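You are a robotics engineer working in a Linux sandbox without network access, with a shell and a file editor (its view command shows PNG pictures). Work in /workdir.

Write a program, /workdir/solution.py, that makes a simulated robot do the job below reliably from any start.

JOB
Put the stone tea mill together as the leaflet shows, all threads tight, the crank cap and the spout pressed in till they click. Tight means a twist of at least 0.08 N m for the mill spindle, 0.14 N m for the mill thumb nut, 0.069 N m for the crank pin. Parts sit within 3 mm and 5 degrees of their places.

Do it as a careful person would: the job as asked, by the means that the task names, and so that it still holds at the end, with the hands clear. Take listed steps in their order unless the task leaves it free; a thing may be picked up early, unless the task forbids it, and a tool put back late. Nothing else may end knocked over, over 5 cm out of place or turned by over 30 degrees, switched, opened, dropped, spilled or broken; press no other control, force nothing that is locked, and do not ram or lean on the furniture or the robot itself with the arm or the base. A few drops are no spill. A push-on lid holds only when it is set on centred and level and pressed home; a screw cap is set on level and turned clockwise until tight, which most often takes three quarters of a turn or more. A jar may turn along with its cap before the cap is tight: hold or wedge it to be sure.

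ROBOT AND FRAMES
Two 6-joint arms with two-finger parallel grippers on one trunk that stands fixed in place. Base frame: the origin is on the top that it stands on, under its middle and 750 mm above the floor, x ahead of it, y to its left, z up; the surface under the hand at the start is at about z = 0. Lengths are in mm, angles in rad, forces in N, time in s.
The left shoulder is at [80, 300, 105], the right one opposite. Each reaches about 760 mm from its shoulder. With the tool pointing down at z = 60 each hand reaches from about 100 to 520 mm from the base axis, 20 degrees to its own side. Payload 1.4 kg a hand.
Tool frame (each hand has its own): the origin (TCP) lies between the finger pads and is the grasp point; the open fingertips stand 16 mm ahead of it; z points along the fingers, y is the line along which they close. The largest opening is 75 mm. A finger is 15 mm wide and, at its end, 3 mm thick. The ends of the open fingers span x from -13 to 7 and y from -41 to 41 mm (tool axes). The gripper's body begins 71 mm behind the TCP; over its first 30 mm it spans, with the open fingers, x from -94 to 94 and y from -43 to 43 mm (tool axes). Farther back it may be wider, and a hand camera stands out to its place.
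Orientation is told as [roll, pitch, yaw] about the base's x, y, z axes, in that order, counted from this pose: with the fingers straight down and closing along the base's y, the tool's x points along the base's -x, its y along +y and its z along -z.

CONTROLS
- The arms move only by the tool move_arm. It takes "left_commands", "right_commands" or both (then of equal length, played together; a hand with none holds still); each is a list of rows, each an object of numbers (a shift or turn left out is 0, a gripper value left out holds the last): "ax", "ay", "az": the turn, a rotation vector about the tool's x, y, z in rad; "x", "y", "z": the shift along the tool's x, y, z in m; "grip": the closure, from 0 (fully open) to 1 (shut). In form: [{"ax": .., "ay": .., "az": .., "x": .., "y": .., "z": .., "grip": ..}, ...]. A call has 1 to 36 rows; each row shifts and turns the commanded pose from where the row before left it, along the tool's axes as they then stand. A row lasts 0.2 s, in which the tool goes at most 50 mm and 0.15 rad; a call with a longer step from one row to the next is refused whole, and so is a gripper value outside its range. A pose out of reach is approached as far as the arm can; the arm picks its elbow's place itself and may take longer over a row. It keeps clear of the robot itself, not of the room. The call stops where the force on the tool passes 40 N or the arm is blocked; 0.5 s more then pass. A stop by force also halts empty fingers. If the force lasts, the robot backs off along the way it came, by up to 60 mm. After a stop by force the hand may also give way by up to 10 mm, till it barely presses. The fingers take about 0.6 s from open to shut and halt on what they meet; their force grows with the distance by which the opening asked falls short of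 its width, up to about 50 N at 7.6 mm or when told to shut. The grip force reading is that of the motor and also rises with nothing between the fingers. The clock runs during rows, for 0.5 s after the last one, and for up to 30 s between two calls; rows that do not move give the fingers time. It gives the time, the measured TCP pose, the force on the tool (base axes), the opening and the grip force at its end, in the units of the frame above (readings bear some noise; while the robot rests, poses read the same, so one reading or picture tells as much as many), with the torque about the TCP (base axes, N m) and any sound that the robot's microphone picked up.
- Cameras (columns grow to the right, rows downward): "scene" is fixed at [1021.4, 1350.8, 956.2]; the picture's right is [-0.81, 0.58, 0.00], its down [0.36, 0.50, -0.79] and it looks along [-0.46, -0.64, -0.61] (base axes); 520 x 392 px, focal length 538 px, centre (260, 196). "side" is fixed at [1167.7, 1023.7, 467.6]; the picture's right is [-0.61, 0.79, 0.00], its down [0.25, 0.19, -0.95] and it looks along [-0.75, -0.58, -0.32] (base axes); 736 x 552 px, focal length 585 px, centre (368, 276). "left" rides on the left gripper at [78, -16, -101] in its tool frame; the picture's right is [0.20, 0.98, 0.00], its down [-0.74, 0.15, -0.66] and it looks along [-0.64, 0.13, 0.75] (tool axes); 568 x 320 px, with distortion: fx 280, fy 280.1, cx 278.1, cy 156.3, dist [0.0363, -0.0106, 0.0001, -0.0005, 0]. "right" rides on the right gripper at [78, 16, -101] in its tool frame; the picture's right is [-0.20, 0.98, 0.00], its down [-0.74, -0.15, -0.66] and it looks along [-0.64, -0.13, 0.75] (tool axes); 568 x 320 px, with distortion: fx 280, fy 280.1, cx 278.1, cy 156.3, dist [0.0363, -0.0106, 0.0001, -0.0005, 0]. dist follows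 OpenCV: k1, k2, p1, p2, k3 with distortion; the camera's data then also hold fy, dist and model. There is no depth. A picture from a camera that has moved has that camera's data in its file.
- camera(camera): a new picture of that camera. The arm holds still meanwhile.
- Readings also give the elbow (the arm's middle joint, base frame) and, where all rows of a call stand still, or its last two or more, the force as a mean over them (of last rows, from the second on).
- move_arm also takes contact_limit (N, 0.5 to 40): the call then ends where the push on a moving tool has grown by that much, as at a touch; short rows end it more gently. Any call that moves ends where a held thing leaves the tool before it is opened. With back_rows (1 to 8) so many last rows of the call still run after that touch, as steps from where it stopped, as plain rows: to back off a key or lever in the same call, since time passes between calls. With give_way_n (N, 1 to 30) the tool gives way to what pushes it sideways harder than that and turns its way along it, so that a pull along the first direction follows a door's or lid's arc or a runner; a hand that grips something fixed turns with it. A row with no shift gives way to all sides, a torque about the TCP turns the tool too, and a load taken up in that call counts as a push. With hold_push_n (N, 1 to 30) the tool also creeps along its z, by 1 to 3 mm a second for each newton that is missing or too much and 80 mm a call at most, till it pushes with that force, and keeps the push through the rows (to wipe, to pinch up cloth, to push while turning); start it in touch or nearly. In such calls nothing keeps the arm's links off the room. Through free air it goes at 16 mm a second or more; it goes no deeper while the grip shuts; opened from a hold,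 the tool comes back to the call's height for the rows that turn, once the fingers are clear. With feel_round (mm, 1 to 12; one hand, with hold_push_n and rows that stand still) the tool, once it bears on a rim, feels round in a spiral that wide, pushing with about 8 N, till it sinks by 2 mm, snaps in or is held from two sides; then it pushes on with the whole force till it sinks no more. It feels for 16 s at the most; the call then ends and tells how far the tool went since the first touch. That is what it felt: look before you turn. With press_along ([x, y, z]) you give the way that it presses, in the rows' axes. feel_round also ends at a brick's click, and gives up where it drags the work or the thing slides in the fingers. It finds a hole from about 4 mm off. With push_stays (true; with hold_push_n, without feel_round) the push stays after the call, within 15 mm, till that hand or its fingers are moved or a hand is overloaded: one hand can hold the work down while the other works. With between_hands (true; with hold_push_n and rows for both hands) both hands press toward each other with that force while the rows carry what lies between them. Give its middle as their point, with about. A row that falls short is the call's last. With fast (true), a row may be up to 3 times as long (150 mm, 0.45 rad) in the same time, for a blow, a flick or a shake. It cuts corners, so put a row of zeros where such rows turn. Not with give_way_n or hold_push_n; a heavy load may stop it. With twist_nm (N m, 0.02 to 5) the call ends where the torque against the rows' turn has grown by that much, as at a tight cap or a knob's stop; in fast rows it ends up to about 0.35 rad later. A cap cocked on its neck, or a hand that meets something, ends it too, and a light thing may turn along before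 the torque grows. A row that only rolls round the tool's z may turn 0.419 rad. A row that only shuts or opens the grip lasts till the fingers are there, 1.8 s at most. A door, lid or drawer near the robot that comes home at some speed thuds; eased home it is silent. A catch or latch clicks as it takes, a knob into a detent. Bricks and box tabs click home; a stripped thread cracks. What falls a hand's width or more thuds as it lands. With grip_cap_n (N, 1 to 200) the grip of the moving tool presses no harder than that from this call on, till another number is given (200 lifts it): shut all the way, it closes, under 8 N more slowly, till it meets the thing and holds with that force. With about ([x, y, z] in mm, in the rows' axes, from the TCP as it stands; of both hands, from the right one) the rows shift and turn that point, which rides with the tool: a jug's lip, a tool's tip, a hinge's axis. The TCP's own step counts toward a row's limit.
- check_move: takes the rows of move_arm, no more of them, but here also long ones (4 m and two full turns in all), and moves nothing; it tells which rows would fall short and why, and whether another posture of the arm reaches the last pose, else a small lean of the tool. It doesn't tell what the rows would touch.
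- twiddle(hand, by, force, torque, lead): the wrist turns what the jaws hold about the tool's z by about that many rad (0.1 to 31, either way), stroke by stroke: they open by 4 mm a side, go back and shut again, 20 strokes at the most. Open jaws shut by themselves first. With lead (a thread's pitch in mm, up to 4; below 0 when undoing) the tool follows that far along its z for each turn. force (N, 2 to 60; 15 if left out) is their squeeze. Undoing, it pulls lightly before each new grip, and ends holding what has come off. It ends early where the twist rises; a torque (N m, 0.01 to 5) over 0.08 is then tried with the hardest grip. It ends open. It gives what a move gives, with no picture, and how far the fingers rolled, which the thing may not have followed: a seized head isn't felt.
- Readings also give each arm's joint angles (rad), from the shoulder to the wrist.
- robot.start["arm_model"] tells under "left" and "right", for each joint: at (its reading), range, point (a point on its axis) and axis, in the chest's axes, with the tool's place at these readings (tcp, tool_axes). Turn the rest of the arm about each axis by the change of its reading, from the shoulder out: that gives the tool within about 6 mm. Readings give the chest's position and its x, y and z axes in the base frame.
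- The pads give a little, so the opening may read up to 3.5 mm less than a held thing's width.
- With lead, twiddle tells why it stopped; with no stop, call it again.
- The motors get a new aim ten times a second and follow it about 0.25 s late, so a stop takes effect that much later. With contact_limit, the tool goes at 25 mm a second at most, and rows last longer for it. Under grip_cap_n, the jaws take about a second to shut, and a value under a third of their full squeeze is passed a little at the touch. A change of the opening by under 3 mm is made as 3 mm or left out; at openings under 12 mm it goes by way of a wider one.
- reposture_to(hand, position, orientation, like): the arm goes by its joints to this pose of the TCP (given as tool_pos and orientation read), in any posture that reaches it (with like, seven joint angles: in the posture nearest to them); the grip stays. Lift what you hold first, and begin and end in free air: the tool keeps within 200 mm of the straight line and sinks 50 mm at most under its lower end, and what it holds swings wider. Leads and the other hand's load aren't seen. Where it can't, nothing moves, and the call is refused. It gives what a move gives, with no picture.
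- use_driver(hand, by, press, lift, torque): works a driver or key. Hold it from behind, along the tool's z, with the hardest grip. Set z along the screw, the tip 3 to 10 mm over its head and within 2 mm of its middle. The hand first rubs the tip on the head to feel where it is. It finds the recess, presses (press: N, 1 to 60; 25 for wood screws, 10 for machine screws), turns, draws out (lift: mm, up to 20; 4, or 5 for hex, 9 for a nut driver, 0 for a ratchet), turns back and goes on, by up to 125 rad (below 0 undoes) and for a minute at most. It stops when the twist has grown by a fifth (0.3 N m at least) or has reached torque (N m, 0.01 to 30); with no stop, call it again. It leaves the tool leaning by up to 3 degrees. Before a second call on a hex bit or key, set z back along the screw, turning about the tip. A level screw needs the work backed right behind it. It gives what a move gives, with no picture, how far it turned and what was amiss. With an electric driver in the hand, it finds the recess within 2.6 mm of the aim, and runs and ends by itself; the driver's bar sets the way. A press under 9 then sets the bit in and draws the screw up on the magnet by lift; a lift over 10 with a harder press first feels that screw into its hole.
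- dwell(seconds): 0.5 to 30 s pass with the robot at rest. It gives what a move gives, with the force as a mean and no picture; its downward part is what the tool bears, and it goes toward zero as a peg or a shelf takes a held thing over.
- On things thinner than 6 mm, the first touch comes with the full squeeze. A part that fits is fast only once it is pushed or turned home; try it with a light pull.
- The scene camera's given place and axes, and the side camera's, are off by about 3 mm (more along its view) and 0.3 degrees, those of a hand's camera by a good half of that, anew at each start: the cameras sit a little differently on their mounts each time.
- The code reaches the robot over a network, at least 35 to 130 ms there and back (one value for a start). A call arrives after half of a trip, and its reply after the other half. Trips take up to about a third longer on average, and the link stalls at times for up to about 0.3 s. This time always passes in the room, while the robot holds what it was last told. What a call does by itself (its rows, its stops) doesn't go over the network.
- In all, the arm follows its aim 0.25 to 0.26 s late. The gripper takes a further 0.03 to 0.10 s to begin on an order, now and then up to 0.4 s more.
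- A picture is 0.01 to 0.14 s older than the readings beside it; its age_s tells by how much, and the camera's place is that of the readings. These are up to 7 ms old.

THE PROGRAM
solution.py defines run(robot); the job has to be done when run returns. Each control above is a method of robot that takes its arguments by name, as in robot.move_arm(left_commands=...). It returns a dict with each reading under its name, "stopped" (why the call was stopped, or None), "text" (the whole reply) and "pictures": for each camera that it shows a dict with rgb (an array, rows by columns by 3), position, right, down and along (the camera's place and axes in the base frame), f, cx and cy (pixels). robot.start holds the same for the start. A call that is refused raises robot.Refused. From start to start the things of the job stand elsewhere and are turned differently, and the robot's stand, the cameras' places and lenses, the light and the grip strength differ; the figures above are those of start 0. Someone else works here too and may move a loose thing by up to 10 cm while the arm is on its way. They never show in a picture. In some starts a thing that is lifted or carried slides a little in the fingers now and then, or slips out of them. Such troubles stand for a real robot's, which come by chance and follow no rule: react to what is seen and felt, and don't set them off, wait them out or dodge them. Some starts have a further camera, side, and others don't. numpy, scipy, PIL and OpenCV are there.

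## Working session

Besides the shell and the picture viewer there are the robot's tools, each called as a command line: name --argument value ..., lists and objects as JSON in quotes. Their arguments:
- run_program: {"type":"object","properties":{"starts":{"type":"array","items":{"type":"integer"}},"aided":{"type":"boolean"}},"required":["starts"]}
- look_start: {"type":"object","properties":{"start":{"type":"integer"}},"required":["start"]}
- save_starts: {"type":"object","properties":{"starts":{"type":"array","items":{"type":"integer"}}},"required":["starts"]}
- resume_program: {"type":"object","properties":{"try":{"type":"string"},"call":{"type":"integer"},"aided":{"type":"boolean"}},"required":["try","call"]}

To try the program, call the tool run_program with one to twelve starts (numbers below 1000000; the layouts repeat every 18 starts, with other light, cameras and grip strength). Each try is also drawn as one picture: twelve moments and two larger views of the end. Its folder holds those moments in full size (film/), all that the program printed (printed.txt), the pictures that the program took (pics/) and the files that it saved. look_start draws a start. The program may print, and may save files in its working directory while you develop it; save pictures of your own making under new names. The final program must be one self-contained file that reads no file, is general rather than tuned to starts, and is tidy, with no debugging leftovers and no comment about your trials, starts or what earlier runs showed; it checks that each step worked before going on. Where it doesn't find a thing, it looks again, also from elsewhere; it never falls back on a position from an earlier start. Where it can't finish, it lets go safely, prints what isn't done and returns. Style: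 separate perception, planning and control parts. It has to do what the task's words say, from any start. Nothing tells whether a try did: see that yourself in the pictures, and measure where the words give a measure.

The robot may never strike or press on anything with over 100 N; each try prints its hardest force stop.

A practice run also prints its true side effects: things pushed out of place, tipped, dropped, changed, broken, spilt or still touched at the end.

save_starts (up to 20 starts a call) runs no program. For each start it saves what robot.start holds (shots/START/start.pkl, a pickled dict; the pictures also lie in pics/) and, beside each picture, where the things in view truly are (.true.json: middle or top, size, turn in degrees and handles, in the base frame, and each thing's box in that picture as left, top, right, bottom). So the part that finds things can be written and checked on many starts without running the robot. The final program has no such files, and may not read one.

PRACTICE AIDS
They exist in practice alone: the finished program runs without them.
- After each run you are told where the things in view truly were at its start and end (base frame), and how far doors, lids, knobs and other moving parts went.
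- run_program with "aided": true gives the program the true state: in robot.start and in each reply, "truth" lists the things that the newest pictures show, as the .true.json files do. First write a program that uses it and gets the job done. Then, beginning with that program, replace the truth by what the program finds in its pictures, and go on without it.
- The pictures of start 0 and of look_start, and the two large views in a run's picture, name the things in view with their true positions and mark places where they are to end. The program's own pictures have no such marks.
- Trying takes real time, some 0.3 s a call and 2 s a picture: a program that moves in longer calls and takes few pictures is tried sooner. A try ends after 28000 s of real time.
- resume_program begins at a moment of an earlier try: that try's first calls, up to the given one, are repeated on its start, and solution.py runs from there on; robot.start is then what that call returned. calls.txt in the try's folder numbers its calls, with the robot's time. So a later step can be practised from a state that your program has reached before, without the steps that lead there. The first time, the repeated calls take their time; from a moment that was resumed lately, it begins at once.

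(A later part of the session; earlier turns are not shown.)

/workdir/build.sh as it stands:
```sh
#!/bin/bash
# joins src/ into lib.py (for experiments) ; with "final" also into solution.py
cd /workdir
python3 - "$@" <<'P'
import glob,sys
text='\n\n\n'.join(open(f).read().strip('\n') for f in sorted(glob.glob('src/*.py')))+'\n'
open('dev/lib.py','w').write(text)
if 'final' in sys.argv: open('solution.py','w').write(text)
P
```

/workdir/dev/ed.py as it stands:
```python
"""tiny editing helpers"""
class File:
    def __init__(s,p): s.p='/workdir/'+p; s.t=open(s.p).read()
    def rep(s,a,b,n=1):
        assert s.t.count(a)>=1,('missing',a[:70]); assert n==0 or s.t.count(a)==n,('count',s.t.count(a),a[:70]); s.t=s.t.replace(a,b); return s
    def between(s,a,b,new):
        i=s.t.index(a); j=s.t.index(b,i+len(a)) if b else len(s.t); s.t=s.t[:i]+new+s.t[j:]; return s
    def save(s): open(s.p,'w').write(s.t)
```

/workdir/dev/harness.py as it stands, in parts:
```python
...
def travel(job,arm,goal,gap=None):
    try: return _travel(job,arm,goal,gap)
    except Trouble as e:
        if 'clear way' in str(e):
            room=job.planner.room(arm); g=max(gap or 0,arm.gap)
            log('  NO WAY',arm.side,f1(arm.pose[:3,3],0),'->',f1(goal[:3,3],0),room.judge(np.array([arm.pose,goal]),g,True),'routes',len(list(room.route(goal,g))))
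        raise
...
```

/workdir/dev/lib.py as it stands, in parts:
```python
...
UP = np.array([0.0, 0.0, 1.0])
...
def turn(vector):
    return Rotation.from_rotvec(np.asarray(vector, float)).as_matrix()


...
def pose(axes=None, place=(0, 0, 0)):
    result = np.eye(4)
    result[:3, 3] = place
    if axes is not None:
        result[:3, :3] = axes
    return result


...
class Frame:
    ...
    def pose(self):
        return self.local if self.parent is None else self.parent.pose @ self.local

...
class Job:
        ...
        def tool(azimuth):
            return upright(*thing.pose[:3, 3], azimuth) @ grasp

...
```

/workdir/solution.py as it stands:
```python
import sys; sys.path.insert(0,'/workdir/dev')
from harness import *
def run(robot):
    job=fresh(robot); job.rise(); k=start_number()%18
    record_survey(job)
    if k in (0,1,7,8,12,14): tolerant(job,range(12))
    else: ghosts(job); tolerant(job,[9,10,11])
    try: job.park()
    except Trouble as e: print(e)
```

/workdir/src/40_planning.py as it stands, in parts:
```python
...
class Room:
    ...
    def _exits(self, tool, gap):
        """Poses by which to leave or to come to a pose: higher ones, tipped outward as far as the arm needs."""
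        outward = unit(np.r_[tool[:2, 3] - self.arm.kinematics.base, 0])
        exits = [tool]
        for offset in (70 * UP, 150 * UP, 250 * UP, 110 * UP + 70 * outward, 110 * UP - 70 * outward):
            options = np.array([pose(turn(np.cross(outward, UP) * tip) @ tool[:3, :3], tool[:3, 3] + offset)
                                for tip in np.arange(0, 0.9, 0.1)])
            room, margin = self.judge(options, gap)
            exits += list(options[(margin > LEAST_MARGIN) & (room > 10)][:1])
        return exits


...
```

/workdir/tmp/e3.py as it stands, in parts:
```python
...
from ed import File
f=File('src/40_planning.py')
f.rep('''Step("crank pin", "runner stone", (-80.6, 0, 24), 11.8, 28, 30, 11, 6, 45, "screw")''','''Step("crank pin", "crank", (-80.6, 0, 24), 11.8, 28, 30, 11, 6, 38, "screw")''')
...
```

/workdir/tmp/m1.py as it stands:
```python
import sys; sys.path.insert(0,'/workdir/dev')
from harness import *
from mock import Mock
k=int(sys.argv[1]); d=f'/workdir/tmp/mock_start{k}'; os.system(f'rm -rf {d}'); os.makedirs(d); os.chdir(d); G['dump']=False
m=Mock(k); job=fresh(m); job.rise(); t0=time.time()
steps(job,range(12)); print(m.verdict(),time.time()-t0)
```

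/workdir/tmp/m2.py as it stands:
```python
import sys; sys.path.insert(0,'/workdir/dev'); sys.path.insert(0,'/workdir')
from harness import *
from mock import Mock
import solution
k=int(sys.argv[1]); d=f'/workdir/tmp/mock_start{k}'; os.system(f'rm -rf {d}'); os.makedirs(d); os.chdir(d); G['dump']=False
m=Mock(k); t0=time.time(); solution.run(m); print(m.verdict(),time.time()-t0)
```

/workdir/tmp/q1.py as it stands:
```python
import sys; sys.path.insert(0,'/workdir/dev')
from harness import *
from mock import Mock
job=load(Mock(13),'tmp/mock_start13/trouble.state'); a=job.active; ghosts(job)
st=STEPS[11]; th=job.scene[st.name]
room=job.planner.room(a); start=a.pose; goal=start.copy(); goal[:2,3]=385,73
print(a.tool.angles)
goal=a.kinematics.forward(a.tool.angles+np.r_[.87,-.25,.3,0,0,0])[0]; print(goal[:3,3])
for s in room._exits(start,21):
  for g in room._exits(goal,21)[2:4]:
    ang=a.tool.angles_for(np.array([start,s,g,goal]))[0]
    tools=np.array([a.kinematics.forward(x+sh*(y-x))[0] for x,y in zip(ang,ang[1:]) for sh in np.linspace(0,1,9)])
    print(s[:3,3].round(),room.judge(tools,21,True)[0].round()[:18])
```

```bash
cd /workdir; sed -i "s/            room=job.planner.room(arm); g=max(gap or 0,arm.gap)/            room=job.planner.room(arm); g=max(gap or 0,arm.gap); job.noway=goal/" dev/harness.py; OMP_NUM_THREADS=1 python3 tmp/m2.py 13 >/dev/null; sed -i 's/^goal=a.kin.*/goal=job.noway; print(a.tool.angles_for(goal[None]))/; s/\[2:4\]/[2:3]/; s/\[:18\]//' tmp/q1.py; python3 tmp/q1.py
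```

```text
[1.47 0.48 1.56 0.46 1.63 0.06]
(array([[ 0.47,  0.32,  1.78,  0.72,  1.04, -1.01]]), array([0.82]))
[ 103. -188.   47.] [ 18.  18.  18.  18.  18.  18.  18.  18.  18.  18.  -0. -26. -27. -16.   6.  72. 117.  43.  43.  43.  43.  43.  43.  43.  43.  43.  33.]
[ 103. -188.  117.] [ 18.  17.  16.  17.  18.  18.  16.  15.  15.  15.  17. -17.  -8.  -9.  25.  86. 117.  43.  43.  43.  43.  43.  43.  43.  43.  43.  33.]
[ 103. -188.  197.] [ 18.  12.  13.   6.   4.   7.  13.  12.  17.  17.  63.  14.  -4.  -5.  80. 116. 117.  43.  43.  43.  43.  43.  43.  43.  43.  43.  33.]
[ 103. -188.  297.] [ 18.  10.  -1.   1.   2.  10.  18.  23.  37.  37.  64. 108.  39.  26. 115. 116. 116.  43.  43.  43.  43.  43.  43.  43.  43.  43.  33.]
[ 110. -258.  157.] [ 18.  14.  12.  12.  10.   6.   5.   8.  13.  13.  43.  -4. -18.  -7.  26.  88. 117.  43.  43.  43.  43.  43.  43.  43.  43.  43.  33.]
[  97. -119.  157.] [ 18.  24.  33.  39.  44.  46.  46.  47.  48.  48.  67.  17.  -6.   1.  21.  95. 118.  43.  43.  43.  43.  43.  43.  43.  43.  43.  33.]
```

```bash
cd /workdir; cat > tmp/e1.py <<'E'
import sys; sys.path.insert(0,'dev')
from ed import File
f=File('src/40_planning.py')
f.rep('''        for offset in (70 * UP, 150 * UP, 250 * UP, 110 * UP + 70 * outward, 110 * UP - 70 * outward):
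            options = np.array([pose(turn(np.cross(outward, UP) * tip) @ tool[:3, :3], tool[:3, 3] + offset)
                                for tip in np.arange(0, 0.9, 0.1)])
''','''        for rise, out in itertools.product((70, 150, 250), (0, -100, 70)):
            place = tool[:3, 3] + rise * UP + out * outward
            options = np.array([pose(turn(np.cross(outward, UP) * tip) @ tool[:3, :3], place)
                                for tip in np.arange(0, 0.9, 0.1)])
''')
f.save()
E
python3 tmp/e1.py; ./build.sh; for k in 13 17; do OMP_NUM_THREADS=1 python3 tmp/m2.py $k 2>&1 | tail -20 | cut -c1-200 > tmp/o$k.txt & done; wait; cat tmp/o13.txt tmp/o17.txt;  grep "NO WAY" tmp/mock_start{13,17}/log.txt
```

```text
SURVEY t 71.60000000000042 seen 0.88
DONE powder bowl call 70 t 99 in mill (124.2,-0.1,12.2) tilt 0.0 yaw -15 misfit (0.2,0.2,0.1) | truth None
DONE powder sieve call 92 t 126 in mill (124.0,0.0,39.6) tilt 0.1 yaw -0 misfit (0.1,0.1,0.1) | truth None
DONE bamboo spout call 147 t 191 in mill (82.6,-0.1,65.4) tilt 0.2 yaw -0 misfit (0.1,2.1,0.2) | truth None
(['mill spindle', 'brass sleeve', 'runner stone', 'mill thumb nut', 'crank pin', 'crank grip', 'crank cap', 'copper hopper', 'hopper lid'], np.float64(-169.0), 193) 51.705405712127686
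SURVEY t 65.60000000000035 seen 0.87
DONE powder bowl call 67 t 99 in mill (124.1,-0.1,12.2) tilt 0.2 yaw -30 misfit (0.2,0.2,0.2) | truth None
DONE powder sieve call 89 t 125 in mill (123.9,0.1,39.4) tilt 0.3 yaw 15 misfit (0.4,-0.2,0.3) | truth None
DONE bamboo spout call 121 t 157 in mill (82.6,-0.1,65.5) tilt 0.1 yaw -0 misfit (0.1,2.2,0.1) | truth None
(['mill spindle', 'brass sleeve', 'runner stone', 'mill thumb nut', 'crank pin', 'crank grip', 'crank cap', 'copper hopper', 'hopper lid'], np.float64(176.0), 159) 44.23810410499573
```

```bash
cd /workdir
(while true; do echo "$(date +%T) $(free -m | awk '/Mem/{print $3}') $(pgrep -c python) $(ls runs/013_*/log.txt 2>/dev/null | wc -l)"; sleep 60; done > tmp/mon.txt 2>&1 &) ; echo ok
```

```text
ok
```

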